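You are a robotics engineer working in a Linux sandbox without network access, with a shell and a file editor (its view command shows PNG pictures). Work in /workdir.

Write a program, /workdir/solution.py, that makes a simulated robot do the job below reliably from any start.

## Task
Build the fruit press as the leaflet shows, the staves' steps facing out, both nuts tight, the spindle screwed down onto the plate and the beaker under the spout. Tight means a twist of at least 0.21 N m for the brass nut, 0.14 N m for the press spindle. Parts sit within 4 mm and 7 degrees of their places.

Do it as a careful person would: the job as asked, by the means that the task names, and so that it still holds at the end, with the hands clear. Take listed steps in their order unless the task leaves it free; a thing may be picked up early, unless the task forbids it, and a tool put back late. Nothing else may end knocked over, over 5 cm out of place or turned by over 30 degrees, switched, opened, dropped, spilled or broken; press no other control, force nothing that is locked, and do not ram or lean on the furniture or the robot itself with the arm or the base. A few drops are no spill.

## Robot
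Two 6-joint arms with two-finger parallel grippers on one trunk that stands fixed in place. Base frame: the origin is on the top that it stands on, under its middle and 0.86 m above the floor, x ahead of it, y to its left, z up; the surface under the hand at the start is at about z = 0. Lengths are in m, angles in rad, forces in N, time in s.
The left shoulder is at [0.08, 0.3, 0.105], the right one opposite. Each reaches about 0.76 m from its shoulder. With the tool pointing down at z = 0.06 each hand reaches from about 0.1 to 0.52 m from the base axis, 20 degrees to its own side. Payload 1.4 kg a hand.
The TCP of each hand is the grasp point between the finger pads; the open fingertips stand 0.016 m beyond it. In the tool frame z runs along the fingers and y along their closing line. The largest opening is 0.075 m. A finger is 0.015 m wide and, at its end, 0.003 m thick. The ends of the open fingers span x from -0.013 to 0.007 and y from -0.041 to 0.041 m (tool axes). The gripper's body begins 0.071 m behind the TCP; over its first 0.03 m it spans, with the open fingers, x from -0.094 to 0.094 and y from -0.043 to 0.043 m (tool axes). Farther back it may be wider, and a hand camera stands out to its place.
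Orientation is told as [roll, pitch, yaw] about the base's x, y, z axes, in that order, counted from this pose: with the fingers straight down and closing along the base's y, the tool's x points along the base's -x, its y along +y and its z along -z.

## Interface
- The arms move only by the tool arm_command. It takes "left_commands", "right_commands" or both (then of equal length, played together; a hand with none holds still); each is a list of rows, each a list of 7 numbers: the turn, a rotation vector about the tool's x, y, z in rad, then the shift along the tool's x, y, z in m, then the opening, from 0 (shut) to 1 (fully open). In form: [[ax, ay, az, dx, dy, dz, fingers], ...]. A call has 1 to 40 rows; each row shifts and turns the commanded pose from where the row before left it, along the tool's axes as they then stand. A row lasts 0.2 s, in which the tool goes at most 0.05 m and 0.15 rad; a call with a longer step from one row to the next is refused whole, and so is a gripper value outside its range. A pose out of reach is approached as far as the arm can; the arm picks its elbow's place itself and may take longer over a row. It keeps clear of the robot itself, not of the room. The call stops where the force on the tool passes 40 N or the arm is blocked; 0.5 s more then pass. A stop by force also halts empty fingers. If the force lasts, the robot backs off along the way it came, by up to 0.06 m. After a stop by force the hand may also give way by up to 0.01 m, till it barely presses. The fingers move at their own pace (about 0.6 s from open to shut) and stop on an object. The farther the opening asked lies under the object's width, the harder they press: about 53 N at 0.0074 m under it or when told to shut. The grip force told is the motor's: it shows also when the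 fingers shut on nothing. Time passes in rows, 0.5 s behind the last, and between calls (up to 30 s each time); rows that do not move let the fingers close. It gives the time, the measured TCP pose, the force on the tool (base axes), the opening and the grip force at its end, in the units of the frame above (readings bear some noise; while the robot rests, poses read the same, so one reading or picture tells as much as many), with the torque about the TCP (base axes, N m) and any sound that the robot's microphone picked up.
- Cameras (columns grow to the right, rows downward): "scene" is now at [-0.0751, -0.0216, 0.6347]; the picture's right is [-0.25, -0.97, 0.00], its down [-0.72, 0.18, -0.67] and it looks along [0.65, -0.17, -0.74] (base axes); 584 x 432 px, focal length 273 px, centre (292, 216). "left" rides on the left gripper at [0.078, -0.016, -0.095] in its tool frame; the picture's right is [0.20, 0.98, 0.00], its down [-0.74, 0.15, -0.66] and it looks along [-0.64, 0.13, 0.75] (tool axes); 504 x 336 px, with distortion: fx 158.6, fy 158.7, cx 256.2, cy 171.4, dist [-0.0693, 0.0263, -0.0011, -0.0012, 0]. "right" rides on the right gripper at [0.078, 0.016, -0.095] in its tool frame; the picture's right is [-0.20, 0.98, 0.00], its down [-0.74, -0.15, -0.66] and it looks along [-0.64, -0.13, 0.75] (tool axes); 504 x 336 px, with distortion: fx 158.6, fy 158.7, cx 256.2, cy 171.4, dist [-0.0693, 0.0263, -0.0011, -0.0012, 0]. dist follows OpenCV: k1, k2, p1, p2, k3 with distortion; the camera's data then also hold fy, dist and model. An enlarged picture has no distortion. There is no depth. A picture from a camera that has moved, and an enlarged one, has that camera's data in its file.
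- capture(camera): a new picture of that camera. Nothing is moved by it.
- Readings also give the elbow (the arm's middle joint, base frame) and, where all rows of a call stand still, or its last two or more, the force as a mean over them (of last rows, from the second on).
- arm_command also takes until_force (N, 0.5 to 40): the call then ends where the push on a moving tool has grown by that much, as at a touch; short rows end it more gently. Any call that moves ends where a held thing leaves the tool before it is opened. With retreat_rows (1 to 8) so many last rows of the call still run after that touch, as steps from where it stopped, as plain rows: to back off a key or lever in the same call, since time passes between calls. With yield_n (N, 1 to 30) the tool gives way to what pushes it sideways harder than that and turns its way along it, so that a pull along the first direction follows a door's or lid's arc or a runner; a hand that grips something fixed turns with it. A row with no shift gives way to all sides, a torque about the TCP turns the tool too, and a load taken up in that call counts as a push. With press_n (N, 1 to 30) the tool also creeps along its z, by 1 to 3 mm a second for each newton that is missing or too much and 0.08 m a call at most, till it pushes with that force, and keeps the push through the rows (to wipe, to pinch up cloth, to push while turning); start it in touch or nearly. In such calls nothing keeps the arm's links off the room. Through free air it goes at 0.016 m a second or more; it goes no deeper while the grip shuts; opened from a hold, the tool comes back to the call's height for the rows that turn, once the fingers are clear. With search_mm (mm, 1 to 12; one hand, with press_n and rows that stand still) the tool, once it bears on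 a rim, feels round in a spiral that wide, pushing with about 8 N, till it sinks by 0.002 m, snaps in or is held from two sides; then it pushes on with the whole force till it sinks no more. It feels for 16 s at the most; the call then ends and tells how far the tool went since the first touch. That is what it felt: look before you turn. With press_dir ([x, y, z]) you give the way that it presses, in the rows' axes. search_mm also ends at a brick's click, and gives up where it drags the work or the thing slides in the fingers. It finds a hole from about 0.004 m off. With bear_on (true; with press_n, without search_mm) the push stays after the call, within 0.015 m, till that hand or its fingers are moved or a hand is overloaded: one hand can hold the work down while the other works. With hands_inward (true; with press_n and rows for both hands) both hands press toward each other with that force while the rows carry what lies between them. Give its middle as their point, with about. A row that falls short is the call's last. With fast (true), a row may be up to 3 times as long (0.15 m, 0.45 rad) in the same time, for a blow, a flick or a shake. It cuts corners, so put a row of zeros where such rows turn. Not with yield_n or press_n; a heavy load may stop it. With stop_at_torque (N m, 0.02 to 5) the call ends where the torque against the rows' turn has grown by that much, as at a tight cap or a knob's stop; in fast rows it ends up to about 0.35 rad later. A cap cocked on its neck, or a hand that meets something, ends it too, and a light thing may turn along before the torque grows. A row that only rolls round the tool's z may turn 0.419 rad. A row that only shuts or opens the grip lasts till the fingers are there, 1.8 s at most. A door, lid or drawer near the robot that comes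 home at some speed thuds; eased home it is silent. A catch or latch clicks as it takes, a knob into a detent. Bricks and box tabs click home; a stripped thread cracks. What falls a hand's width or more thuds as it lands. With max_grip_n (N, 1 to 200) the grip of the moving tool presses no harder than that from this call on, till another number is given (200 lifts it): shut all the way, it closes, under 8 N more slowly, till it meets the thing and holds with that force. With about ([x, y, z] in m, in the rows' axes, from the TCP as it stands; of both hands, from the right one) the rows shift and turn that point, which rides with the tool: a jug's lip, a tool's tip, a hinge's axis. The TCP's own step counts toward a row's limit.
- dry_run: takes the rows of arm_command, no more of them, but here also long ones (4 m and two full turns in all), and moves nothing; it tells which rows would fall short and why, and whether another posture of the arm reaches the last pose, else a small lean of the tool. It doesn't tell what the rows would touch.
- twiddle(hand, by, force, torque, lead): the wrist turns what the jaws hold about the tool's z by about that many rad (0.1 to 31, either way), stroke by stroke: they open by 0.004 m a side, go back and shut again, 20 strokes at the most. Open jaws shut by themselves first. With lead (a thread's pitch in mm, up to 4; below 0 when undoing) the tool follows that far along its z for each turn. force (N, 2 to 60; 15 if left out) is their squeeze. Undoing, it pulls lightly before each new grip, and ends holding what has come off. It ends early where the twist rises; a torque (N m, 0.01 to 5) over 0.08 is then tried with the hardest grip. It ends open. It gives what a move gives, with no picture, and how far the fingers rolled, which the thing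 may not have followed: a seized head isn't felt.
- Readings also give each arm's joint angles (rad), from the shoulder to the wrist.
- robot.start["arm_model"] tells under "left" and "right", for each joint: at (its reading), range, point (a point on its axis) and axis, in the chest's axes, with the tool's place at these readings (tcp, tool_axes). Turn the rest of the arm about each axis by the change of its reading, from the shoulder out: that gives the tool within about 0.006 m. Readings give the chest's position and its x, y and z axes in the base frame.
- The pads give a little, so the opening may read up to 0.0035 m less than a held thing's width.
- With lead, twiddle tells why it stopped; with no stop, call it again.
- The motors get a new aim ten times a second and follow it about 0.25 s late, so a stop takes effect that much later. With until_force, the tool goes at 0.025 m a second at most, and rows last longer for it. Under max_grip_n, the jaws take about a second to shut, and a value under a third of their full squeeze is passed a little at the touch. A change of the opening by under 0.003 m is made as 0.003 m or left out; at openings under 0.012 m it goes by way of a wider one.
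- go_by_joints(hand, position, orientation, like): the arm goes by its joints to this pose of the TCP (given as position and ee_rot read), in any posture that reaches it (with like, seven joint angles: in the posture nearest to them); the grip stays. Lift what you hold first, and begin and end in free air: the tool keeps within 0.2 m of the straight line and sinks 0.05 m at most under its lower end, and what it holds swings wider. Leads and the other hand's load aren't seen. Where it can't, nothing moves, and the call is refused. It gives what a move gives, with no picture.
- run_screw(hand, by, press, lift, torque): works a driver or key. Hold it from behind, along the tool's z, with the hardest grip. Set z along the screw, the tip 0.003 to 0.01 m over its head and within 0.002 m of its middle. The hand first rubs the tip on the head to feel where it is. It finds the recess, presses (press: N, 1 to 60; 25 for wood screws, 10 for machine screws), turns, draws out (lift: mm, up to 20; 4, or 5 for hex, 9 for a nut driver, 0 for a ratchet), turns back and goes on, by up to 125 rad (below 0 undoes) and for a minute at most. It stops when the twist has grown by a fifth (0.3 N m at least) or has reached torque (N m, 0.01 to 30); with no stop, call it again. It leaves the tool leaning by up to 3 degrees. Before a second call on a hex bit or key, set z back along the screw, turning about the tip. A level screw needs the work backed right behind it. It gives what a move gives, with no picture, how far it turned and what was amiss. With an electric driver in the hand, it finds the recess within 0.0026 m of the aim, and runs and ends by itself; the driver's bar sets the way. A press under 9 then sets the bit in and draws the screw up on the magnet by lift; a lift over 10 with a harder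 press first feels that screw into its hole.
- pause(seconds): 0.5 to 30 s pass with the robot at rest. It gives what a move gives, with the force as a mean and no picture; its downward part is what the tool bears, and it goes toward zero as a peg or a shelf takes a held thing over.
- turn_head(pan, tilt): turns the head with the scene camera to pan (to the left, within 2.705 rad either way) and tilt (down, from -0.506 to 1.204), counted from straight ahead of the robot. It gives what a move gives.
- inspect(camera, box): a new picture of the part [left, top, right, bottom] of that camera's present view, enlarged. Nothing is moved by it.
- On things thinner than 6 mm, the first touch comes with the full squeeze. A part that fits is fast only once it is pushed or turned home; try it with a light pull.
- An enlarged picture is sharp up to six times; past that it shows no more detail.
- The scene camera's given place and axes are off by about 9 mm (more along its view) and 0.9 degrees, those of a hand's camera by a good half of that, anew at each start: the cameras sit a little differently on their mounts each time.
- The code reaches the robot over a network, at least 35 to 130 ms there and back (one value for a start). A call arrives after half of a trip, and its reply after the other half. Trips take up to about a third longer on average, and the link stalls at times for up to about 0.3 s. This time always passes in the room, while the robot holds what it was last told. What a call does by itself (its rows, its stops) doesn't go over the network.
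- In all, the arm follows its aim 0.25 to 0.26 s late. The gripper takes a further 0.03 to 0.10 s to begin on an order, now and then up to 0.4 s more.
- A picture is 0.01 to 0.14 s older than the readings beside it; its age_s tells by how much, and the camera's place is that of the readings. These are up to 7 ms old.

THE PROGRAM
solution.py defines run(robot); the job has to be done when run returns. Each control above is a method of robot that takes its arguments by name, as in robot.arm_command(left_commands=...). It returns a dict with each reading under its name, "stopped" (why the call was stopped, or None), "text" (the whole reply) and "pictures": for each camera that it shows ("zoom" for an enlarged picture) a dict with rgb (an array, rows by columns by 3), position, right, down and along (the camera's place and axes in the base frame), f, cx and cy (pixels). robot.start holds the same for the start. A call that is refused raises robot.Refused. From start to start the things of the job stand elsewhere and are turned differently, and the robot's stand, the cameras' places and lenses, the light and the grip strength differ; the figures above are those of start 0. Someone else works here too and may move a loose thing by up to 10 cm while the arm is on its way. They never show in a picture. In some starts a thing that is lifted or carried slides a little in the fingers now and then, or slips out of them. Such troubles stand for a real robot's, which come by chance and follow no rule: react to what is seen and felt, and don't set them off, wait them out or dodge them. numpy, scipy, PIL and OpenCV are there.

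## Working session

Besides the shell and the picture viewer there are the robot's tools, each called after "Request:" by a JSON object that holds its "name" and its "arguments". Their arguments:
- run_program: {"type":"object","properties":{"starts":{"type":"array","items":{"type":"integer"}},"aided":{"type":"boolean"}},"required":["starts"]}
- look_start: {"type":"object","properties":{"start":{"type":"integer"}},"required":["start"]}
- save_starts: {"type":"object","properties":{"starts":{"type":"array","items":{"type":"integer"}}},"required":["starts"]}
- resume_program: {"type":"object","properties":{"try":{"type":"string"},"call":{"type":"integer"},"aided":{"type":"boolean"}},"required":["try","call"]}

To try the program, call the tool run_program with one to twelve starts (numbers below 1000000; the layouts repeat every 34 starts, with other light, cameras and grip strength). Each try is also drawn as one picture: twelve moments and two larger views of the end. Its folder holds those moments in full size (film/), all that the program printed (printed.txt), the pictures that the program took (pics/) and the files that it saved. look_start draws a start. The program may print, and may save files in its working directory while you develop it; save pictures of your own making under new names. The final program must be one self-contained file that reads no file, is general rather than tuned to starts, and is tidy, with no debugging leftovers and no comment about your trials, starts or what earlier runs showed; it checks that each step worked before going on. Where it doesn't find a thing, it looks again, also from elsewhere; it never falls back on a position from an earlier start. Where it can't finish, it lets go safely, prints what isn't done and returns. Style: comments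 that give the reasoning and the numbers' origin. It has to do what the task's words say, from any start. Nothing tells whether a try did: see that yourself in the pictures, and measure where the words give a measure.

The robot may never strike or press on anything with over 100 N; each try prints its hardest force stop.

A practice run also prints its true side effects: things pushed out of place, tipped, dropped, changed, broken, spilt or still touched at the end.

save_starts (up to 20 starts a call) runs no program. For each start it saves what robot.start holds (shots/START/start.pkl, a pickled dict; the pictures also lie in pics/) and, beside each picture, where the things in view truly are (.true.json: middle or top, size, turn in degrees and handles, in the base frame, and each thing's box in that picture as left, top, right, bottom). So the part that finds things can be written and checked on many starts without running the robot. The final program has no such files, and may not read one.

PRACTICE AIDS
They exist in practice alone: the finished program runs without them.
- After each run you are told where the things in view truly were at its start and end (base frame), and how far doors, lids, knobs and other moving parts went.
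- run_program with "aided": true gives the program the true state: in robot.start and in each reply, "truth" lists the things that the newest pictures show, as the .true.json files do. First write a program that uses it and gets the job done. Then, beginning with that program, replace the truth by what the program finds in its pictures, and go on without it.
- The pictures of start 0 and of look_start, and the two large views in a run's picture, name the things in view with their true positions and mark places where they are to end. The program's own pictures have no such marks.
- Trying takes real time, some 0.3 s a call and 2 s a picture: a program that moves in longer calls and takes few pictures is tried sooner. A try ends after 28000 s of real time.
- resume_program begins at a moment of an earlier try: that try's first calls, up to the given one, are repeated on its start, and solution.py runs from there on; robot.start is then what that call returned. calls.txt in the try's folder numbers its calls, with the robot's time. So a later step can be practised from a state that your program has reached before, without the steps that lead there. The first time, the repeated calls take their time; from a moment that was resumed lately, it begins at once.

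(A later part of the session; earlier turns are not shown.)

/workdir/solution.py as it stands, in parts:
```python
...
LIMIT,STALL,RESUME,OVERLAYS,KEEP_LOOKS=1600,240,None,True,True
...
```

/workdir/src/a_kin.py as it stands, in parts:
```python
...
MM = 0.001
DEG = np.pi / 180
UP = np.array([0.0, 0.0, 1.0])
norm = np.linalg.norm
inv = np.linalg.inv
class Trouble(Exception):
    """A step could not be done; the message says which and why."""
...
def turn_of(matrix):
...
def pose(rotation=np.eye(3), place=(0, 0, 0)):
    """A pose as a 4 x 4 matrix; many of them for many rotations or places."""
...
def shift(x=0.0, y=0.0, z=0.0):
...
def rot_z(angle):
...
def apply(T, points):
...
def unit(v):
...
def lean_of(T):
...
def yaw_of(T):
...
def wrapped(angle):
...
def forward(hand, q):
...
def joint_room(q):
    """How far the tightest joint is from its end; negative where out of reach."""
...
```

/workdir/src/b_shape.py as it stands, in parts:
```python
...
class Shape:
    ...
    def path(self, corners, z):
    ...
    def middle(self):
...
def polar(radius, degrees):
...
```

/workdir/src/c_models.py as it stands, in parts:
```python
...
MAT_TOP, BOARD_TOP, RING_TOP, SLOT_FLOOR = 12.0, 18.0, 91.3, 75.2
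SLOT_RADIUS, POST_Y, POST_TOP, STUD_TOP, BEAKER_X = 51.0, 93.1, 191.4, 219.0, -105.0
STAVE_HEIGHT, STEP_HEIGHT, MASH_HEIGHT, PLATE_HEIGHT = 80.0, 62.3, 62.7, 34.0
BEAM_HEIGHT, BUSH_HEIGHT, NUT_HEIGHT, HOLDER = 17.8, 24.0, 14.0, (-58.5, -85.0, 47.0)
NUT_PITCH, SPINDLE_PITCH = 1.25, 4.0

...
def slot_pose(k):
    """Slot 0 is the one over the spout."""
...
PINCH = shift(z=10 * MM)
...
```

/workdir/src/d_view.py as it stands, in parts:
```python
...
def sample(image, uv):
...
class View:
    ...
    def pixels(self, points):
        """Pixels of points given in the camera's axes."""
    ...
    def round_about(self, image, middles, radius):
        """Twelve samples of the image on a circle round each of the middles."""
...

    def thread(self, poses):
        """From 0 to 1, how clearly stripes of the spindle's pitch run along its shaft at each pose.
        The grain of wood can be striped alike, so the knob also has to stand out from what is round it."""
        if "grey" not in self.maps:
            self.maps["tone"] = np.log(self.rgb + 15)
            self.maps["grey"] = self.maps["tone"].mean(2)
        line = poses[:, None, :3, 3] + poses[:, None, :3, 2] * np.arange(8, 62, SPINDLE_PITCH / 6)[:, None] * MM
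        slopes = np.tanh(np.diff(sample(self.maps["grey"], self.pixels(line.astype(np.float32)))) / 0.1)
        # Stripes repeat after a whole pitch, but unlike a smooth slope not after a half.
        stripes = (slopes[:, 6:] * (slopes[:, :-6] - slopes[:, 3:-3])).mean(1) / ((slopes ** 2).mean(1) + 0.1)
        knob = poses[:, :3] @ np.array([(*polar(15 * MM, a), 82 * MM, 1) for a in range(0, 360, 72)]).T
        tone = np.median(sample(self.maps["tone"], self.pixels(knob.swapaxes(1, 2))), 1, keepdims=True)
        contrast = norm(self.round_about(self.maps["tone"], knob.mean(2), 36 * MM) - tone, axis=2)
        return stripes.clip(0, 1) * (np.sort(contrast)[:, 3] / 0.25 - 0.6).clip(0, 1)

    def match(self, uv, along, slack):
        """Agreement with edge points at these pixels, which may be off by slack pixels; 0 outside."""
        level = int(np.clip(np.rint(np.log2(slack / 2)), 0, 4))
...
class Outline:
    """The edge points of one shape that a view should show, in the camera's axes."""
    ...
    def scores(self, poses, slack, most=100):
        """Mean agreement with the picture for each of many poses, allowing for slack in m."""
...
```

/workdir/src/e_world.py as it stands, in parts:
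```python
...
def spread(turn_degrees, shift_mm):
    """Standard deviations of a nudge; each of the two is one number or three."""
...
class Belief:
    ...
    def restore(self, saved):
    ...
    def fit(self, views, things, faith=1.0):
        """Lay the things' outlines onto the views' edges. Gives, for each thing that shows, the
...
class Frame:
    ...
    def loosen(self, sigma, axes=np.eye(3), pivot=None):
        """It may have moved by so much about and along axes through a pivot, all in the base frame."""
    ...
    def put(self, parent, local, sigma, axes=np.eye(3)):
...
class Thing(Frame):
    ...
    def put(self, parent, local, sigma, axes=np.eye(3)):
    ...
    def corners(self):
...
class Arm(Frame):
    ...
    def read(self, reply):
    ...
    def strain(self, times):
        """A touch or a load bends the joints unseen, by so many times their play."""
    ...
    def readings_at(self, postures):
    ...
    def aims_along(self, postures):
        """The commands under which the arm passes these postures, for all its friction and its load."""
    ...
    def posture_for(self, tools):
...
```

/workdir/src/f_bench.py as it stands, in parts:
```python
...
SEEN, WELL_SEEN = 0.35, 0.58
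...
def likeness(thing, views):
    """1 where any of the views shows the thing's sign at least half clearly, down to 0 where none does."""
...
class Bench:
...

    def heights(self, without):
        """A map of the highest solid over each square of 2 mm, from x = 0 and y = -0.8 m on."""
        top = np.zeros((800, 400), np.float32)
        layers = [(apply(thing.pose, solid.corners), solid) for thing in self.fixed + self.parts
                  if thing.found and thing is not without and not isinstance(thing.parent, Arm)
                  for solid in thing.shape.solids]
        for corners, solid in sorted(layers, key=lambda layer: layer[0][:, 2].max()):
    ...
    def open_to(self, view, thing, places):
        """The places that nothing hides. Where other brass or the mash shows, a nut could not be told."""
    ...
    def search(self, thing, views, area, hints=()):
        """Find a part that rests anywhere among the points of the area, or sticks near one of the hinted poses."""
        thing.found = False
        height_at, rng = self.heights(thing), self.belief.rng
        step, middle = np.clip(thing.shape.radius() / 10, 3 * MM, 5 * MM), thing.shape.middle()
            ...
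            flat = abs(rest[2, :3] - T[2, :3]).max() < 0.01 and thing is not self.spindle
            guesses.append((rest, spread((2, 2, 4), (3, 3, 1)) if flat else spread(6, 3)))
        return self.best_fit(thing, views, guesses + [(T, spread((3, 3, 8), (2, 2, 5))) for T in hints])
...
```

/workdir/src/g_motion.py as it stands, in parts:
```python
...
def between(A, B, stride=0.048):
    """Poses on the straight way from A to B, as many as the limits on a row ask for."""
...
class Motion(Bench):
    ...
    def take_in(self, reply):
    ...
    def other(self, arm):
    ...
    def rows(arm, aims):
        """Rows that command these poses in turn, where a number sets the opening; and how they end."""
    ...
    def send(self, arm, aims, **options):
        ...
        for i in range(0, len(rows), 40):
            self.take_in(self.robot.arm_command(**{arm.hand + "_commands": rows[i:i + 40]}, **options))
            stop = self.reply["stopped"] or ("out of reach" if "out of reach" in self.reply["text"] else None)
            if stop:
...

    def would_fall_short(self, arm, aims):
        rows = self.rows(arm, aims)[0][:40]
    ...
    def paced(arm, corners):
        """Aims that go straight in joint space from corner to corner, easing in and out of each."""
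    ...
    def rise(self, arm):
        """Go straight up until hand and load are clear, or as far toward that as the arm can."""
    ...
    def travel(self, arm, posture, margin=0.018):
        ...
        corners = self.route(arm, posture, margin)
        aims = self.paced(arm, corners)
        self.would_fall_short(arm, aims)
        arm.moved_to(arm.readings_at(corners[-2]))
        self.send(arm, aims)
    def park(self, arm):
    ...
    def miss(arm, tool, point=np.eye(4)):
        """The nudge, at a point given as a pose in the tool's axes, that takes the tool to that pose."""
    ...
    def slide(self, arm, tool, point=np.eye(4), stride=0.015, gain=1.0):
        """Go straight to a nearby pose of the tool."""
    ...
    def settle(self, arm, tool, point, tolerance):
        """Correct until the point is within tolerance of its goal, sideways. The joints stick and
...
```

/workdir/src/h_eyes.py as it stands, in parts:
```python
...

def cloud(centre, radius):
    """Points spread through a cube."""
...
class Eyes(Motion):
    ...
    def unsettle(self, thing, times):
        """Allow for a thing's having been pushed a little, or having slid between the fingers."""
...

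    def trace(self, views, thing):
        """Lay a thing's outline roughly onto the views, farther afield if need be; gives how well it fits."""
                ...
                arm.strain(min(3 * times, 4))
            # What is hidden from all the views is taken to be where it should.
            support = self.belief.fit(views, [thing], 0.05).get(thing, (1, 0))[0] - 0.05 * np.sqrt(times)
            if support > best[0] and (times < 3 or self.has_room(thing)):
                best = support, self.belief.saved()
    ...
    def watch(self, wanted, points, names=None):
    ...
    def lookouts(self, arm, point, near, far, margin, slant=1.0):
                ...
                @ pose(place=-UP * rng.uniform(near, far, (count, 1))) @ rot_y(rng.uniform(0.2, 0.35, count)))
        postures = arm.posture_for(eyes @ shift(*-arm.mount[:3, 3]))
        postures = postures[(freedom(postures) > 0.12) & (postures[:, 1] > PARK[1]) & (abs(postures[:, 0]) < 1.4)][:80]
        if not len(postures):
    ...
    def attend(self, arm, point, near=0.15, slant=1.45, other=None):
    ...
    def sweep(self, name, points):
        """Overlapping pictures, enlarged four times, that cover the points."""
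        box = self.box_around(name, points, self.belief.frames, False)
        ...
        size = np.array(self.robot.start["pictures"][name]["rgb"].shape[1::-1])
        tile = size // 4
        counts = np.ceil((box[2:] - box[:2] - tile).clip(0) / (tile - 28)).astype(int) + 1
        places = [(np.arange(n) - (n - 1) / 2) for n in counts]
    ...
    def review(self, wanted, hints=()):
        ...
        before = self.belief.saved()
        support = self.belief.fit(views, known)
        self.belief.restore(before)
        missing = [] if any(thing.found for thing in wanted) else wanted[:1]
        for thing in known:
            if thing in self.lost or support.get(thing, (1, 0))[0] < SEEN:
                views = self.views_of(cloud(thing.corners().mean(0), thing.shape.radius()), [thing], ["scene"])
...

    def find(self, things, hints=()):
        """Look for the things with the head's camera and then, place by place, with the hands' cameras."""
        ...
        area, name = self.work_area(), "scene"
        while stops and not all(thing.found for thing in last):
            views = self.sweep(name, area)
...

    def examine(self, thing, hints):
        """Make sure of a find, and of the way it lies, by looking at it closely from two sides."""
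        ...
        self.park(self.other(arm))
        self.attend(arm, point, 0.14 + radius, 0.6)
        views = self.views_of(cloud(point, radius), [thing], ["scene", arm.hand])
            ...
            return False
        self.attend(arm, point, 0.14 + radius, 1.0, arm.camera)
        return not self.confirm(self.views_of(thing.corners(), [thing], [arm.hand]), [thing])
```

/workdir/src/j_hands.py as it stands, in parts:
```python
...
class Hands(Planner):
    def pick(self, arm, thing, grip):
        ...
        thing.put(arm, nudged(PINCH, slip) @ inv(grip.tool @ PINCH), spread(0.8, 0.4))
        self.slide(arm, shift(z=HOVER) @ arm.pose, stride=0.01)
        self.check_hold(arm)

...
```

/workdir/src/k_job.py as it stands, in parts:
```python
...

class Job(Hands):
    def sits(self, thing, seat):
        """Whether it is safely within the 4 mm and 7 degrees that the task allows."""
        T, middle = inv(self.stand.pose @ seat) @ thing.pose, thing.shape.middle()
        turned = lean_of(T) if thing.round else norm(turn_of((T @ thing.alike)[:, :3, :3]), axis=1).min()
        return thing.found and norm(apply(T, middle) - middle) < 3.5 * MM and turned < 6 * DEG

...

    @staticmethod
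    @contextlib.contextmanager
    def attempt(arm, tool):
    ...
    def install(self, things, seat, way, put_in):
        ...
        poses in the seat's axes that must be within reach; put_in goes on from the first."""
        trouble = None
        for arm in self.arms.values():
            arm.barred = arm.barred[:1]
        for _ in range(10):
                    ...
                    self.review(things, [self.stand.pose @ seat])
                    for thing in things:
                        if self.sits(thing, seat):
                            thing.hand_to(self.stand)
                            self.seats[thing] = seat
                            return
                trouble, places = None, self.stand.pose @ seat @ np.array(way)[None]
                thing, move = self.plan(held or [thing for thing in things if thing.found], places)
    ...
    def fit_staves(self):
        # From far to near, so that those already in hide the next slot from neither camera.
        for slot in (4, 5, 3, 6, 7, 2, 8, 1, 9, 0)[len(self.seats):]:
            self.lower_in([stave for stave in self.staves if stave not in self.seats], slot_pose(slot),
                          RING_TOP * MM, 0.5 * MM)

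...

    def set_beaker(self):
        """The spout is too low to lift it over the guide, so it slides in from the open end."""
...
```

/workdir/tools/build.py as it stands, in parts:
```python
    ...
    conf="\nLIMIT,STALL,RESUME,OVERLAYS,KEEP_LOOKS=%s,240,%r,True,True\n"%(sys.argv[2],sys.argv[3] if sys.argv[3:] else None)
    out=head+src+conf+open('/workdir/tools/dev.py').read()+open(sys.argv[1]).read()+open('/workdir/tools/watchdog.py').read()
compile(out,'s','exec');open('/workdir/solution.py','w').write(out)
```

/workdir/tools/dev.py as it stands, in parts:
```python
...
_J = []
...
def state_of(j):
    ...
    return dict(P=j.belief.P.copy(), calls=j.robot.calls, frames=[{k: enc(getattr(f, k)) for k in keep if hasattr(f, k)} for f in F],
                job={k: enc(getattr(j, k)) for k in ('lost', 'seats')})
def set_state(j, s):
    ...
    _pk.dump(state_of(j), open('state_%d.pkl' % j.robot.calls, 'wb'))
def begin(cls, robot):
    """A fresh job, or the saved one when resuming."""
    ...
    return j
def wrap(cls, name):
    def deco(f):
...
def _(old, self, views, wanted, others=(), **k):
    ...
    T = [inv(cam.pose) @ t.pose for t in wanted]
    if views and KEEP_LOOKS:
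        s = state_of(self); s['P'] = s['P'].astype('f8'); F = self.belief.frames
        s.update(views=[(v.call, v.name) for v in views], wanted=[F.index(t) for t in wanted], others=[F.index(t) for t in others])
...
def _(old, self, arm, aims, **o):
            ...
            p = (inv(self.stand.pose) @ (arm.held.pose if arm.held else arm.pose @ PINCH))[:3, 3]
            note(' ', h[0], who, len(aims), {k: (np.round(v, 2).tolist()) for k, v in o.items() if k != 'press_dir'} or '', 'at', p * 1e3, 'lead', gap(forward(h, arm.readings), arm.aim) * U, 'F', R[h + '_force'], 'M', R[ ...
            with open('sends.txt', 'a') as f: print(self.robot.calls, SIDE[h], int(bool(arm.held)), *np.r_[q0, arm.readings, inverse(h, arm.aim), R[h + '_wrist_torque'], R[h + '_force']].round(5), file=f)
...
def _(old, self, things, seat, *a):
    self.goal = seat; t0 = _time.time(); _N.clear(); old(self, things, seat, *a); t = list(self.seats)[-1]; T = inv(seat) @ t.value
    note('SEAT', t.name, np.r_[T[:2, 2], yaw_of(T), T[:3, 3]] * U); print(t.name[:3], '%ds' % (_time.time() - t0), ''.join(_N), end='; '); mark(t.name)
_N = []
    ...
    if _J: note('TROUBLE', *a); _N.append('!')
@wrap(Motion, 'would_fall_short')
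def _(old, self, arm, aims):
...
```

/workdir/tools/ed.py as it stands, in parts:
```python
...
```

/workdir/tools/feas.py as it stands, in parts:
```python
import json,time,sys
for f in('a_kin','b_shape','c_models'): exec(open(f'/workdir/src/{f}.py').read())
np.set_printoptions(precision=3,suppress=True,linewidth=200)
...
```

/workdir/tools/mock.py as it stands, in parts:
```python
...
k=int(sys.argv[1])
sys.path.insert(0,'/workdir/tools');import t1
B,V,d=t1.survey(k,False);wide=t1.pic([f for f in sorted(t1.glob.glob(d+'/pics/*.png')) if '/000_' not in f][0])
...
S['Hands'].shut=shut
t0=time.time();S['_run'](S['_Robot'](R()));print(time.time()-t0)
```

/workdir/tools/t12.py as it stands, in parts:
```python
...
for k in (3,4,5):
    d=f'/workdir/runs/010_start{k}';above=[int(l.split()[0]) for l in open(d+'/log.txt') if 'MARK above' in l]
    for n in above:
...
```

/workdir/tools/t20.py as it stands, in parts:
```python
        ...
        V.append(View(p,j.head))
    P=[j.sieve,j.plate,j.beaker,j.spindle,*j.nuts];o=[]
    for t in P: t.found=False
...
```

```bash
cd /workdir && cat > /tmp/t.py <<'E'
import sys;sys.path.insert(0,'/workdir/tools')
from t21 import *
from t19 import crop
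ims=[]
for a in sys.argv[1:]:
    j,V=sweep(a);t=j.spindle
    def bf(t,v,G):
        for g in G[:6]:
            t.put(None,g[0],spread(0,0));X=apply(inv(j.head.pose)@t.pose,t.shape.middle());ims.append(crop(j,max(V,key=lambda v:-norm(v.pixels(X)-v.size/2)),t,170))
    j.best_fit=bf
    j.search(t,V,j.work_area())
tile(ims,6)
E
timeout 500 python /tmp/t.py 012:10 012:4; sed -n '/^class Outline/,/def measure/p' src/d_view.py
```

```text
class Outline:
    """The edge points of one shape that a view should show, in the camera's axes."""

    def __init__(self, view, shape, T, blockers, apart=2.2, whole=False):
        """T and the poses of blockers, a list of (shape, pose), are in the camera's axes too."""
        local = shape.outline(inv(T)[:3, 3])
        points = apply(T, local)
        keep = np.flatnonzero(view.holds(points) | whole)
        if shape.faint:
            beyond = local[keep] + 0.06 * unit(local[keep] - inv(T)[:3, 3])
            keep = keep[(keep >= shape.faint) | ~shape.hides(beyond, inv(T)[:3, 3])]
        for other, place in blockers:
            if len(keep):
                back = inv(place)
                keep = keep[~other.hides(apply(back, points[keep]), back[:3, 3])]
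        uv = view.pixels(points[keep])
        piece = (view.pixels(points[keep] + 0.01 * shape.edges[keep, 3:6] @ T[:3, :3].T) - uv) * 100
        length, normal = norm(piece, axis=1), unit(piece)[:, ::-1] * [1, -1]
        clear = length > 0.2
        if apart and len(keep) > 1:
            # Two edges that run side by side within a few pixels blur into one: leave them out.
            i, j = cKDTree(uv).query_pairs(apart + 0.5 * np.percentile(length, 90), output_type="ndarray").T
            across = abs(((uv[i] - uv[j]) * unit(normal[i] + normal[j] * np.sign(
                (normal[i] * normal[j]).sum(1))[:, None])).sum(1))
            beside = np.sqrt(np.maximum(((uv[i] - uv[j]) ** 2).sum(1) - across ** 2, 0)) < 0.3 * (length[i] + length[j])
            crowded = beside & (across > 0.3) & (across < apart) & (abs((normal[i] * normal[j]).sum(1)) > 0.9)
            clear[i[crowded]] = clear[j[crowded]] = False
        self.index = keep[clear]
        self.local, self.points = local[self.index], points[self.index]
        self.uv, self.normal = uv[clear], normal[clear]
        self.weight = np.minimum(length[clear] / 4, 1)
        self.along = unit(shape.edges[self.index, 3:6])
        self.ripple = shape.ripple * (self.index >= shape.faint) * length[clear] / norm(shape.edges[self.index, 3:6], axis=1)
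        self.view, self.pose = view, T
        self.zoom = view.f / np.median(self.points[:, 2]) if len(self.index) else 0.0

    def scores(self, poses, slack, most=100):
        """Mean agreement with the picture for each of many poses, allowing for slack in m."""
        share = np.cumsum(self.weight)
        some = np.searchsorted(share, (np.arange(most) + 0.5) / most * share[-1])
        turns = np.swapaxes(poses[:, :3, :3], 1, 2).astype(np.float32)
        points = self.local[some].astype(np.float32) @ turns + poses[:, None, :3, 3].astype(np.float32)
        along = self.along[some].astype(np.float32) @ turns
        along = along[..., :2] * points[..., 2:] - points[..., :2] * along[..., 2:]
        return self.view.match(self.view.pixels(points), along, slack * self.zoom).mean(1)

    def gradient(self, points):
        """Pixels along the normals for each metre that the points move."""
        z = points[:, 2:]
        return np.c_[self.normal, -(self.normal * points[:, :2] / z).sum(1)] * self.view.f / z

    def jacobian(self, T):
        """The same for a nudge of the shape's pose T."""
        points = apply(T, self.local)
        g = self.gradient(points)
        return np.c_[np.cross(points - T[:3, 3], g), g]

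    def blur(self):
        """Pixels by which a well placed outline may miss an edge: from the picture or from the model."""
        return np.hypot(0.7, 0.4 * MM * self.zoom)

    def measure(self, reach):
```

View /workdir/v/a.png

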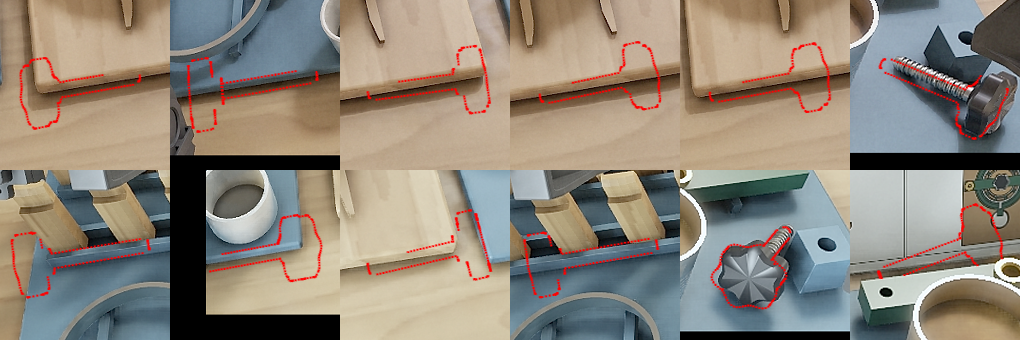

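```bash
cd /workdir && cat > /tmp/e.py <<'E'
exec(open('tools/ed.py').read())
cut('d_view','    def thread(','    def match(','''    def thread(self, poses):
        """From 0 to 1, how clearly stripes of the spindle's pitch run along its shaft at each pose, with
        a dark knob at their end. Two lines are read, since the pixels of a straight edge can stripe one."""
        if "grey" not in self.maps:
            self.maps["grey"] = np.log(self.rgb.mean(2) + 15)
        grey, tips, axes = self.maps["grey"], poses[:, None, :3, 3], poses[:, None, :3, 2]
        line, stripes = tips + axes * np.arange(8, 62, SPINDLE_PITCH / 6)[:, None] * MM, 1
        for aside in (-1.6 * MM, 1.6 * MM):
            slopes = np.tanh(np.diff(sample(grey, self.pixels(line + aside * unit(np.cross(tips, axes))))) / 0.1)
            echo = (slopes[:, 6:] * (slopes[:, :-6] - slopes[:, 3:-3])).mean(1)
            stripes = np.minimum(stripes, (echo / ((slopes ** 2).mean(1) + 0.1)).clip(0))
        knob = poses[:, :3] @ np.array([(*polar(15 * MM, a), 82 * MM, 1) for a in range(0, 360, 72)]).T
        darker = (np.sort(self.round_about(grey, knob.mean(2), 36 * MM))[:, 8]
                  - np.median(sample(grey, self.pixels(knob.swapaxes(1, 2))), 1))
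        return stripes * (darker / 0.2 - 0.5).clip(0, 1)

''')
sub('f_bench','''            guesses.append((rest, spread((2, 2, 4), (3, 3, 1)) if flat else spread(6, 3)))''','''            guesses.append((rest, spread((2, 2, 4), (3, 3, 1)) if flat else spread(8, (5, 5, 3))))''')
E
python /tmp/e.py; bash tools/r20
```

```text
012:1 9 sie 0.87 pla 0.79 bea 0.74 spi 0.62 nut 0.55 nut 0.53 49s
012:4 9 sie 0.83 pla 0.79 bea 0.88 spi 0.68 nut 0.61 nut 0.57 61s
012:6 12 sie 0.84 pla 0.80 bea 0.79 spi 0.68 nut 0.56 nut 0.58 63s
012:10 12 sie 0.65 pla 0.78 bea 0.87 spi 0.34 nut 0.73 nut 0.69 61s
012:11 9 sie 0.83 pla 0.78 bea 0.55 spi 0.01 nut 0.66 nut 0.39 55s
012:12 6 sie 0.89 pla 0.69 bea 0.78 spi 0.00 nut 0.60 nut 0.45 42s
011:0 16 sie 0.43 pla 0.42 bea 0.00 spi 0.00 nut 0.44 nut 0.31 76s
011:3 12 sie 0.77 pla 0.81 bea 0.79 spi 0.41 nut 0.57 nut 0.45 81s
011:5 16 sie 0.52 pla 0.53 bea 0.70 spi 0.27 nut 0.62 nut 0.49 100s
011:7 16 sie 0.59 pla 0.47 bea 0.91 spi 0.01 nut 0.45 nut 0.29 45s
011:13 9 sie 0.88 pla 0.69 bea 0.86 spi 0.04 nut 0.61 nut 0.57 66s
011:14 16 sie 0.69 pla 0.78 bea 0.83 spi 0.68 nut 0.69 nut 0.72 98s
```

View /workdir/v/a.png

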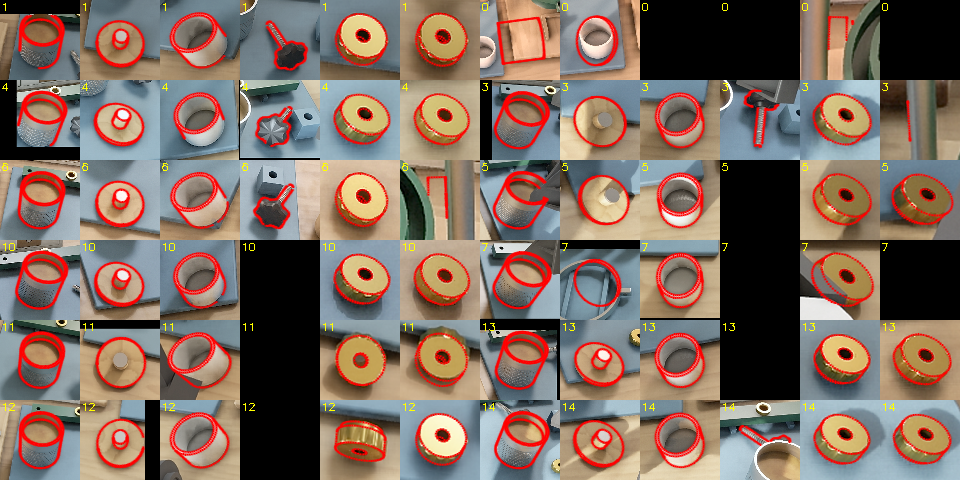

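```bash
cd /workdir && cat > /tmp/t.py <<'E'
import sys;sys.path.insert(0,'/workdir/tools')
from t21 import *
from t19 import crop
ims=[]
for a in sys.argv[1:]:
    j,V=sweep(a);t=j.spindle;d='runs/%s_start%s'%tuple(a.split(':'))
    n=[l.split()[0] for l in open(d+'/log.txt') if 'look' in l and 'spindle' in l and 'MISS' not in l][0]
    k=job(d);look(k,d,int(n));T=j.head.pose@inv(k.head.pose)@k.spindle.pose;X=inv(j.head.pose)@T
    v=max(V,key=lambda v:-norm(v.pixels(apply(X,t.shape.middle()))-v.size/2))
    print(a,'down',(-T[2,:3]).round(2).tolist(),'thread',v.thread(np.array([inv(j.head.pose)@shift(x*MM)@T for x in range(-6,7,2)])).round(2).tolist(),'open',len(j.open_to(v,t,apply(T,t.shape.middle())[None])))
    o=Outline(v,t.shape,X,[(t.shape,X)],0,whole=True)
    for s in (3.5,2,1): print('  ',o.scores(np.array([X@shift(z=z*MM) for z in range(-12,13,3)]),s*MM).round(2).tolist())
    t.put(None,T,spread(0,0));ims.append(crop(j,v,t,250))
tile(ims,6)
E
timeout 500 python /tmp/t.py 012:10 012:12
```

```text
012:10 down [0.96, -0.0, -0.27] thread [0.3499999940395355, 0.07000000029802322, 0.07999999821186066, 0.0, 0.4099999964237213, 0.20000000298023224, 0.0] open 1
   [0.1599999964237213, 0.20000000298023224, 0.2199999988079071, 0.27000001072883606, 0.33000001311302185, 0.2800000011920929, 0.20999999344348907, 0.20000000298023224, 0.2199999988079071]
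   [0.029999999329447746, 0.05000000074505806, 0.09000000357627869, 0.10999999940395355, 0.27000001072883606, 0.10999999940395355, 0.07999999821186066, 0.07999999821186066, 0.12999999523162842]
   [0.029999999329447746, 0.05000000074505806, 0.09000000357627869, 0.10999999940395355, 0.27000001072883606, 0.10999999940395355, 0.07999999821186066, 0.07999999821186066, 0.12999999523162842]
012:12 down [0.96, -0.04, -0.26] thread [0.11999999731779099, 0.0, 0.1599999964237213, 0.0, 0.12999999523162842, 0.14000000059604645, 0.1899999976158142] open 1
   [0.11999999731779099, 0.1599999964237213, 0.20000000298023224, 0.25, 0.30000001192092896, 0.20000000298023224, 0.11999999731779099, 0.10999999940395355, 0.10999999940395355]
   [0.11999999731779099, 0.1599999964237213, 0.20000000298023224, 0.25, 0.30000001192092896, 0.20000000298023224, 0.11999999731779099, 0.10999999940395355, 0.10999999940395355]
   [0.05000000074505806, 0.07000000029802322, 0.10000000149011612, 0.12999999523162842, 0.25999999046325684, 0.07999999821186066, 0.07000000029802322, 0.03999999910593033, 0.05000000074505806]
```

View /workdir/v/a.png

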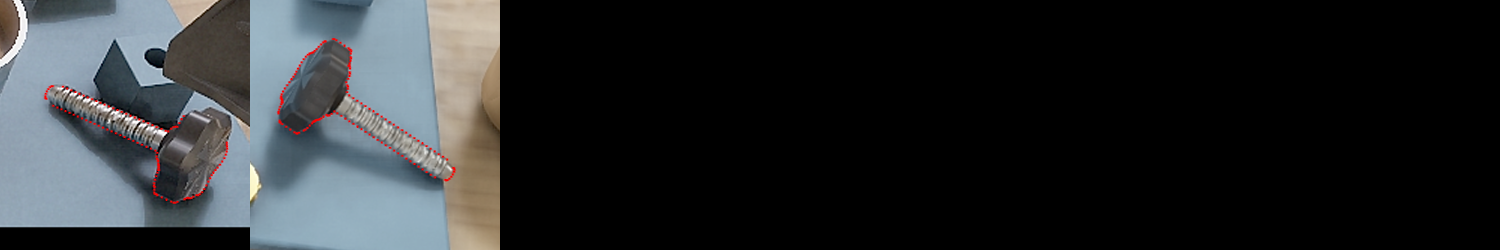

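```bash
cd /workdir && cat > /tmp/e.py <<'E'
exec(open('tools/ed.py').read())
cut('d_view','            echo = (slopes','    def match(','''            echo = (slopes[:, 6:] * slopes[:, :-6]).mean(1) - slopes.mean(1) ** 2
            stripes = np.minimum(stripes, (2 * echo / (slopes.var(1) + 0.1)).clip(0))
        knob = poses[:, :3] @ np.array([(*polar(17 * MM, 45 * k), (76, 88)[k % 2] * MM, 1) for k in range(8)]).T
        ground = np.sort(self.round_about(grey, knob.mean(2), 36 * MM))[:, 8:9]
        darker = ground - sample(grey, self.pixels(knob.swapaxes(1, 2)))
        return stripes * (darker / 0.25 - 0.4).clip(0, 1).mean(1)

''')
E
python /tmp/e.py; sed -i 's/P=\[j.sieve,j.plate,j.beaker,j.spindle,\*j.nuts\]/P=[j.sieve,j.plate,j.beaker,j.spindle,*j.nuts][3:4]/' tools/t20.py; bash tools/r20 | paste - - - -
```

```text
012:1 9 spi 0.58 26s	012:4 9 spi 0.74 25s	012:6 12 spi 0.68 30s	012:10 12 spi 0.42 30s
012:11 9 spi 0.02 25s	012:12 6 spi 0.60 23s	011:0 16 spi 0.18 39s	011:3 12 spi 0.43 35s
011:5 16 spi 0.18 46s	011:7 16 spi 0.30 24s	011:13 9 spi 0.12 34s	011:14 16 spi 0.70 50s
```

View /workdir/v/a.png

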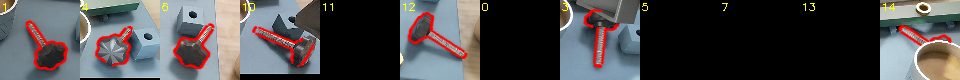

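```bash
cd /workdir && for k in 0 1 3 4 5 6 7 10 11 12 13 14; do n=$(grep -c "PLAN hoop" runs/011_start$k/log.txt); [ $n -gt 0 ] && echo start $k && grep "PLAN hoop\|JOINT.*hoop\|look.* hoop" runs/011_start$k/log.txt | sed 's/  */ /g' | cut -d' ' -f1,3- | cut -c1-120 | sed -n '1p;4,7p'; done 2>&1 | head -24
```

```text
start 3
665 PLAN hoop 10 right score 0.89 home w 8 tilt 35 [ -0. -69. 8.]
679 look sr hoop 0.82/490 | 0.78 0.87 [ 0. 0.4 0.3 -0.3 0.1 -0.1]
679 PLAN hoop 10 right score 0.92 home w 7 tilt 35 [ -0. -69.1 9.6]
start 4
585 PLAN hoop 10 right score 0.92 home w 8 tilt 35 [ -0. -69. 8.]
```

```bash
cd /workdir && git init -q 2>/dev/null; cp -r src /tmp/src_012; mv src/k_job.py src/l_job.py && cat > src/k_screws.py <<'E'
# ---------------------------------------------------------------- screwing

# A thread's pitch, the height over its seat at which a part first meets it, and the twist to give it.
# The twist read from the motors is off by up to 0.1 N m, so it is taken 0.2 N m beyond the task's.
Thread = collections.namedtuple("Thread", "pitch length twist")
THREADS = {"nut": Thread(NUT_PITCH * MM, (STUD_TOP - POST_TOP - BEAM_HEIGHT) * MM, 0.21 + 0.2),
           "spindle": Thread(SPINDLE_PITCH * MM, (POST_TOP + BUSH_HEIGHT - PLATE_TOP) * MM, 0.14 + 0.2)}
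FIRST_STROKE = 80 * DEG
# So light a grip slips when the part comes home in mid stroke, before the stand is dragged round.
RUNNING_GRIP = 10


class Screws(Hands):
    @staticmethod
    def arc(arm, tool, start, end, pace=0.135):
        """Aims that take the tool from one angle of a stroke toward another, as far as the joints allow."""
        share = np.cumsum([0.3, 0.65] + [1] * int(abs(end - start) / pace) + [0.6, 0.2])
        postures = arm.posture_for(np.array([tool(start + (end - start) * s) for s in share / share[-1]]))
        postures = postures[np.minimum.accumulate(joint_room(arm.readings_at(postures))) > 0.02]
        return arm.aims_along(postures) if len(postures) else []

    def start_thread(self, arm, goal):
        """Set the held part on its thread and turn it until it holds against a pull of some 4 N."""
        thing, tip = arm.held, np.eye(4)
        mouth = shift(z=THREADS[thing.name].length) @ goal

        def tool(height, angle=0.0):
            return self.stand.pose @ shift(z=height) @ mouth @ rot_z(-angle) @ inv(thing.value)

        def progress():
            arm.strain(2)
            self.watch_joint(arm, tip, 0.4)
            T = inv(self.stand.pose @ mouth) @ thing.pose
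            return T[2, 3], -yaw_of(T)

        def push(by):
            self.send(arm, between(arm.aim, shift(z=-by) @ arm.aim, 3 * MM))

        self.watch_joint(arm, tip, 1)
        for attempt in range(5):
            self.line_up(arm, tool, tip, 0.5 * MM, attempt)
            for _ in range(2):
                push(7 * MM)
                rest, _ = progress()
            with contextlib.suppress(Stopped):
                self.send(arm, self.arc(arm, lambda a: tool(rest - 7 * MM, a), 0, FIRST_STROKE, 0.07), stop_at_torque=0.3)
            self.unsettle(self.stand, 0.2)
            before, _ = progress()
            push((arm.aim - forward(arm.hand, arm.readings))[2, 3] - 14 * MM)
            after, angle = progress()
            if after < min(before + 3 * MM, 0):
                push(14 * MM)
                return
            self.send(arm, self.arc(arm, lambda a: tool(0.012, a), angle, 0))
        raise Trouble("the %s does not catch its thread" % thing.name)

    def longest_stroke(self, thing, axis):
        """The arm and the grip that turn the part farthest in one go, all the way down, and how far.
        Steep grips are preferred, since the hand's camera sees over the beam from them."""
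        way, step = self.stand.pose @ np.array([shift(z=(thing.value - axis)[2, 3] + 0.012) @ axis, axis]), 5 * DEG
        table = [g._replace(liking=1) for g in GRIPS[thing.name]
                 if abs(g.tool[1, 2]) < 0.01 and g.tool[0, 2] > 0.3 and g.tool[2, 2] < -0.1]
        steepness, best = np.array([1 - g.tool[2, 2] for g in table]), (0,)
        for arm in self.arms.values():
            ease = self.ease(arm, thing, way @ rot_z(np.arange(72 // len(thing.alike)) * step)[:, None], table, SPARE)
            runs = [np.zeros(len(table))]
            for row in np.tile(ease.swapaxes(0, 1).reshape(72, -1), (2, 1)):
                runs.append((runs[-1] + 1) * (row > 0.3))
            spans = (np.array(runs[1:]) - 1) * step
            k, g = np.unravel_index((spans * steepness).argmax(), spans.shape)
            if spans[k, g] * steepness[g] > best[0]:
                best = spans[k, g] * steepness[g], arm, table[g]._replace(tool=rot_z(k * step) @ table[g].tool), spans[k, g]
        if not best[0]:
            raise Trouble("no hand can turn the %s" % thing.name)
        return best[1:]

    def tighten(self, arm, thing, span):
        """Turn on in small steps, by span at most; True once the twist is reached."""
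        wanted, reached = THREADS[thing.name].twist, 0
        while span > 0 and reached < 2:
            lever = (arm.pose - thing.pose)[:3, 3]
            twist = (self.reply[arm.hand + "_wrist_torque"] + np.cross(lever, self.reply[arm.hand + "_force"]))[2]
            reached = (reached + 1) * (twist > wanted)
            step = np.interp(twist, (0.1, wanted), (0.03, 0.008)) * (not reached)
            self.slide(arm, thing.pose @ rot_z(-step) @ inv(thing.pose) @ arm.pose, PINCH)
            span -= max(step, 0.008)
        return reached == 2

    def screw_down(self, thing, seat):
        """Turn a started part stroke by stroke until it is home and tight."""
        pitch, snug = THREADS[thing.name].pitch, False
        arm, grip, span = self.longest_stroke(thing, seat)
        wide, lead = grip.width + SPARE + 4 * MM, pitch / (2 * np.pi)

        def height():
            return (thing.value - seat)[2, 3]

        def tool(angle):
            return self.stand.pose @ seat @ shift(z=max(height() - lead * angle, 0)) @ rot_z(-angle) @ grip.tool

        def look():
            self.unsettle(self.stand, 0.15)
            thing.loosen(spread((0.2, 0.2, 20), (0.1, 0.1, pitch / MM / 3)))
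            self.watch([self.stand, thing], cloud(thing.corners().mean(0) - 0.04 * UP, 0.07), ["scene", arm.hand])

        self.park(self.other(arm))
        self.rise(arm)
        arm.opening = wide
        self.travel(arm, arm.posture_for(shift(z=0.012) @ tool(0)))
        strokes = int(1.2 * (max(height(), 0) + 2 * MM) / (lead * span)) + 2
        for stroke in range(strokes + 4):
            if stroke % 3 == 0 or snug:
                look()
            self.settle(arm, tool(0), PINCH, 2 * MM)
            tight = False
            if snug or stroke >= strokes:
                self.shut(arm, thing, grip.width)
                tight, snug = self.tighten(arm, thing, min(span, 1.2)), False
            else:
                self.shut(arm, thing, grip.width, RUNNING_GRIP)
                try:
                    self.send(arm, self.arc(arm, tool, 0, span), stop_at_torque=0.15)
                except Stopped as stop:
                    snug = "torque" in str(stop)
            angle = wrapped(yaw_of(grip.tool @ inv(arm.pose) @ self.stand.pose @ seat) - 1) + 1
            thing.value = shift(z=-np.clip(height() + MM, 0, lead * angle)) @ thing.value @ rot_z(-angle)
            self.send(arm, [wide] + ([] if tight else self.arc(arm, lambda a: shift(z=lead * a) @ tool(a), angle, 0)))
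            if tight:
                arm.strain(3)
                self.rise(arm)
                look()
                return
        raise Trouble("the %s does not come tight" % thing.name)


E
cat > /tmp/e.py <<'E'
exec(open('tools/ed.py').read())
sub('c_models','NUT_PITCH, SPINDLE_PITCH = 1.25, 4.0','NUT_PITCH, SPINDLE_PITCH, PLATE_TOP = 1.25, 4.0, RING_TOP + MASH_HEIGHT + PLATE_HEIGHT')
cut('d_view','        grey, tips, axes =','    def match(','''        grey = self.maps["grey"]
        knob = poses[:, :3] @ np.array([(*polar(17 * MM, 45 * k), (76, 88)[k % 2] * MM, 1) for k in range(8)]).T
        ground = np.sort(self.round_about(grey, knob.mean(2), 36 * MM))[:, 8:9]
        score = ((ground - sample(grey, self.pixels(knob.swapaxes(1, 2)))) / 0.25 - 0.4).clip(0, 1).mean(1)
        dark = score.copy()
        for aside in (-1.6 * MM, 1.6 * MM):
            some = np.flatnonzero(score >= min(0.3, score.max()))
            tips, axes = poses[some, None, :3, 3], poses[some, None, :3, 2]
            line = tips + axes * np.arange(8, 62, SPINDLE_PITCH / 6)[:, None] * MM + aside * unit(np.cross(tips, axes))
            slopes = np.tanh(np.diff(sample(grey, self.pixels(line.astype(np.float32)))) / 0.1)
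            echo = (slopes[:, 6:] * slopes[:, :-6]).mean(1) - slopes.mean(1) ** 2
            score[some] = np.minimum(score[some], dark[some] * (2 * echo / (slopes.var(1) + 0.1)).clip(0))
        return score

''')
sub('f_bench','''    def heights(self, without):
        """A map of the highest solid over each square of 2 mm, from x = 0 and y = -0.8 m on."""''','''    def heights(self):
        """A map of what things can rest on, in squares of 2 mm from x = 0 and y = -0.8 m on."""''')
sub('f_bench','''if thing.found and thing is not without and not isinstance(thing.parent, Arm)
                  for solid''','''if thing.found and (thing in self.fixed or thing.parent in self.fixed) for solid''')
sub('f_bench','self.heights(thing)','self.heights()')
sub('i_plan','self.heights(thing)','self.heights()')
cut('g_motion','    def would_fall_short','    @staticmethod\n    def paced')
sub('g_motion','''        aims = self.paced(arm, corners)
        self.would_fall_short(arm, aims)
''','''        aims = self.paced(arm, corners)
''')
cut('tools/dev.py',"@wrap(Motion, 'would_fall_short')",None,'''@wrap(Screws, 'tighten')
def _(old, self, arm, thing, span):
    mark('snug ' + thing.name); slide, T0, rec = self.slide, arm.pose, []
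    def spy(*a):
        slide(*a); R = self.reply; h = arm.hand
        rec.append('%.1f:%.2f' % (-yaw_of(arm.pose @ inv(T0)) / DEG, (R[h + '_wrist_torque'] + np.cross((arm.pose - thing.pose)[:3, 3], R[h + '_force']))[2]))
    self.slide = spy
    try: return old(self, arm, thing, span)
    finally: del self.slide; note('TIGHTEN', thing.name, *rec); print('T' + rec[-1] if rec else '', end=' ')
@wrap(Screws, 'longest_stroke')
def _(old, self, *a):
    r = old(self, *a); note('STROKE', r[0].hand, r[2] / DEG, np.arccos(-r[1].tool[2, 2]) / DEG); return r
@wrap(Bench, 'search')
def _(old, self, t, views, *a):
    r = old(self, t, views, *a)
    if _J: note('SEARCH', t.name, len(views), '%.2f' % r, t.pose[:3, 3] * 1e3, 'lean %.0f' % (lean_of(t.pose) / DEG))
    return r
@wrap(Job, '__init__')
def _(old, self, robot):
    now = robot.start
    if RESUME and now['time'] > 1: robot.start = _pk.load(open(_o.path.dirname(RESUME) + '/start.pkl', 'rb'))
    old(self, robot); _pk.dump(robot.start, open('start.pkl', 'wb')); _J[:] = [self]
    if RESUME and now['time'] > 1:
        s = _pk.load(open(RESUME, 'rb')); set_state(self, s); robot.calls = s['calls']; self.take_in(now); self.prepare = lambda: None
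@wrap(Job, 'prepare')
def _(old, self): old(self); mark('prepared')
''')
cut('tools/dev.py','def begin(','def wrap(')
sub('tools/dev.py',"""_N.clear(); old(self, things, seat, *a); t = list(self.seats)[-1]; T = inv(seat) @ t.value""","""_N.clear(); t = old(self, things, seat, *a); T = inv(seat) @ t.value""")
sub('tools/dev.py',"""print(t.name[:3], '%ds' % (_time.time() - t0), ''.join(_N), end='; '); mark(t.name)""","""print(t.name[:2] * (t.name != 'stave') + ''.join(_N).replace('.', '').replace('P', '') + str(_N.count('.')), end=' '); mark(t.name); return t""")
sub('tools/dev.py',"for k in ('lost', 'seats')}","for k in ('lost', 'seats', 'tight') if hasattr(j, k)}")
sub('tools/dev.py',"    if views and KEEP_LOOKS:\n        s = state_of(self); s['P'] = s['P'].astype('f8');","    if views and KEEP_LOOKS:\n        s = state_of(self);")
# eyes
sub('h_eyes','''            support = self.belief.fit(views, [thing], 0.05).get(thing, (1, 0))[0] - 0.05 * np.sqrt(times)
''','''            support = self.shows(thing, views, self.belief.fit(views, [thing], 0.05)) - 0.05 * np.sqrt(times)
''')
sub('h_eyes','''            # What is hidden from all the views is taken to be where it should.
''','')
sub('h_eyes','''    def trace(self''','''    def shows(self, thing, views, fits):
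        """How well it fits. What is hidden from all the views is taken to be where it should.
        A loose nut's outline is so vague that it would fit the grain of the bench, too."""
        if thing not in fits:
            return 1.0
        return fits[thing][0] * (likeness(thing, views) if thing in self.nuts and not thing.parent else 1)

    def trace(self''')
sub('h_eyes','''        support = self.belief.fit(views, known)
        self.belief.restore(before)''','''        fits = self.belief.fit(views, known)
        self.belief.restore(before)''')
sub('h_eyes','support.get(thing, (1, 0))[0] < SEEN','self.shows(thing, views, fits) < SEEN')
sub('h_eyes','''        postures = arm.posture_for(eyes @ shift(*-arm.mount[:3, 3]))
''','''        tools = eyes @ shift(*-arm.mount[:3, 3])
        postures = arm.posture_for(tools[tools[:, 2, 3] > OVER_ALL])
''')
sub('h_eyes','''def cloud(centre''','''# A hand this high clears any part that lies about unseen.
OVER_ALL = 0.13


def cloud(centre''')
sub('h_eyes','''        """Overlapping pictures, enlarged four times, that cover the points."""''','''        """Enlarged pictures that cover the points, overlapping by about the size of a part."""''')
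sub('h_eyes','''        tile = size // 4
''','''        tile, overlap = (size // 4, 34) if name == "scene" else (size // 3, 45)
''')
sub('h_eyes','(tile - 28)','(tile - overlap)',2)
sub('h_eyes','def find(self, things, hints=()):','def find(self, things, hints=(), looks=25):')
cut('h_eyes','        while stops and not all','    def examine','''        for _ in range(looks):
            views = self.sweep(name, area) if last else []
            for thing in [t for t in last if not t.found and views and self.search(t, views, area, hints[t]) > SEEN]:
                thing.found = self.examine(thing, hints[thing])
            missing = [place for thing, place in last.items() if not thing.found]
            if not missing or not stops:
                return
            stop = stops.pop(cdist(stops, missing).min(1).argmin())
            arm = self.nearest_arm(stop)
            self.park(self.other(arm))
            self.attend(arm, stop, 0.22, 0.7)
            area, name = cloud(stop, np.array([0.09, 0.09, 0.01])), arm.hand

''')
sub('h_eyes','self.attend(arm, point, 0.14 + radius, 0.6)','self.attend(arm, point, 0.2, 0.7)')
sub('h_eyes','self.attend(arm, point, 0.14 + radius, 1.0, arm.camera)','self.attend(arm, point, 0.2, 1.0, arm.camera)')
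# hands
sub('j_hands','''        self.slide(arm, shift(z=HOVER) @ arm.pose, stride=0.01)
        self.check_hold(arm)''','''        lifted = shift(z=HOVER) @ arm.pose
        self.slide(arm, lifted, stride=0.01)
        if self.miss(arm, lifted)[5] > HOVER - 5 * MM:
            self.send(arm, [shift(z=-HOVER) @ arm.aim])
            self.let_go(arm, None, SPARE)
            raise Trouble("the %s does not come up" % thing.name)
        self.check_hold(arm)''')
# job
sub('l_job','''class Job(Hands):
    def sits(self, thing, seat):
        """Whether it is safely within the 4 mm and 7 degrees that the task allows."""
        T, middle = inv(self.stand.pose @ seat) @ thing.pose, thing.shape.middle()
        turned = lean_of(T) if thing.round else norm(turn_of((T @ thing.alike)[:, :3, :3]), axis=1).min()
''','''class Job(Screws):
    def __init__(self, robot):
        super().__init__(robot)
        self.tight = []

    def prepare(self):
        self.survey()
        for arm in self.arms.values():
            self.park(self.other(arm))
            self.calibrate(arm)
        for part in (self.sieve, self.plate, self.beaker):
            part.found = part.found and self.examine(part, ())
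        self.find([part for part in self.parts if not part.found], looks=7)

    def sits(self, thing, seat):
        """Whether it is safely within the 4 mm and 7 degrees that the task allows. A screwed part may
        be turned any way and, until it is tight, be anywhere along its thread."""
        T, middle = inv(self.stand.pose @ seat) @ thing.pose, thing.shape.middle()
        turned = norm(turn_of((T @ thing.alike)[:, :3, :3]), axis=1).min()
        if thing.round or thing.name in THREADS:
            turned = lean_of(T)
        if thing.name in THREADS and thing not in self.tight:
            T[2, 3] -= np.clip(T[2, 3], 0, THREADS[thing.name].length - 3 * MM)
''')
sub('l_job','''                            self.seats[thing] = seat
                            return
''','''                            self.seats[thing] = seat
                            return thing
''')
sub('l_job','''        trouble = None
        for arm in self.arms.values():
            arm.barred''','''        for thing in things:
            if thing in self.seats and np.allclose(self.seats[thing], seat, atol=0.005):
                return thing
        trouble, things = None, [thing for thing in things if thing not in self.seats]
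        for arm in self.arms.values():
            arm.barred''')
sub('l_job','''1, 9, 0)[len(self.seats):]:
            self.lower_in([stave for stave in self.staves if stave not in self.seats], slot_pose(slot),
                          RING_TOP * MM, 0.5 * MM)''','''1, 9, 0):
            self.lower_in(self.staves, slot_pose(slot), RING_TOP * MM, 0.5 * MM)''')
sub('l_job','''    def set_beaker(self):''','''    def screw_on(self, things, seat):
        mouth = shift(z=THREADS[things[0].name].length)
        way = [shift(z=ABOVE) @ mouth, *(mouth @ rot_z(np.linspace(0, -FIRST_STROKE, 5))), mouth]
        thing, trouble = self.install(things, seat, way, self.start_thread), None
        for _ in range(6):
            if thing in self.tight:
                return
            try:
                if trouble:
                    self.recover()
                self.screw_down(thing, seat)
                if (thing.value - seat)[2, 3] > 2.5 * MM:
                    raise Trouble("the %s binds before it is home" % thing.name)
                self.tight.append(thing)
            except Trouble as error:
                trouble = error
        raise trouble

    def fit_nuts(self):
        for y in (-POST_Y, POST_Y):
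            self.screw_on(self.nuts, shift(0, y * MM, (POST_TOP + BEAM_HEIGHT) * MM))

    def fit_spindle(self):
        self.screw_on([self.spindle], shift(*self.beam.value[:2, 3] / 2, PLATE_TOP * MM))

    def set_beaker(self):''')
s=open('src/l_job.py').read().rstrip()+'''

    def check(self):
        """Look the whole press over, with the hands out of the way."""
        for arm in self.arms.values():
            self.park(arm)
        for thing in self.seats:
            self.unsettle(thing, 0.3)
        self.watch([self.stand], np.concatenate([thing.corners() for thing in self.seats]))
        for thing, seat in self.seats.items():
            if not self.sits(thing, seat):
                raise Trouble("the %s has left its place" % thing.name)

    def withdraw(self):
        """Put down whatever is held and take the hands away, as far as each of that works."""
        with contextlib.suppress(Trouble):
            self.recover()
        for arm in self.arms.values():
            with contextlib.suppress(Trouble):
                if arm.held:
                    self.put_away(arm)
            with contextlib.suppress(Trouble):
                self.park(arm)


def run(robot):
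    job = Job(robot)
    steps = [("finding the parts", job.prepare), ("staves", job.fit_staves), ("hoop", job.fit_hoop),
             ("sieve", job.fit_sieve), ("plate", job.fit_plate), ("beam", job.fit_beam), ("nuts", job.fit_nuts),
             ("spindle", job.fit_spindle), ("beaker", job.set_beaker), ("last look", job.check)]
    try:
        while steps:
            steps[0][1]()
            del steps[0]
        print("The press is built.")
    except Trouble as trouble:
        print("Gave up: %s. Not done: %s." % (trouble, ", ".join(name for name, _ in steps)))
        job.withdraw()
'''
open('src/l_job.py','w').write(s)
sub('g_motion','''            self.take_in(self.robot.arm_command(**{arm.hand + "_commands": rows[i:i + 40]}, **options))
''','''            self.take_in(self.robot.arm_command(**{arm.hand + "_commands": rows[i:i + 40]}, **options))
''')
sub('tools/mock.py',"t0=time.time();S['_run']","""_t=S['Screws'].tighten
S['Screws'].tighten=lambda j,a,t,s:(_t(j,a,t,.1),True)[1]
t0=time.time();S['_run']""")
sub('tools/mock.py',"<.03\n","<.035\n")
E
python /tmp/e.py && echo > exp/full.py && python tools/build.py exp/full.py 7500 && OMP_NUM_THREADS=1 timeout 570 python tools/mock.py 1 2>&1 | tail -20 | cut -c1-300; rm -rf .git; df -h /workdir | tail -1; du -sh runs/012_start1
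```

```text
1 mat 0.68 0.81 0.75 0.76 0.80 0.73 0.73 0.72 0.69 hoop 0.78 stand 0.83 mat 0.64 0.79 0.67 beam 0.71 [ 0.5 -0.1 -0.1  0.6 -0.3 -1.4] t 0.6 1.9
   
Gave up: the stave does not come to sit in its place. Not done: staves, hoop, sieve, plate, beam, nuts, spindle, beaker, last look.
93.10766005516052
/dev/vda        252G  4.0G   78G   5% /
129M	runs/012_start1
```

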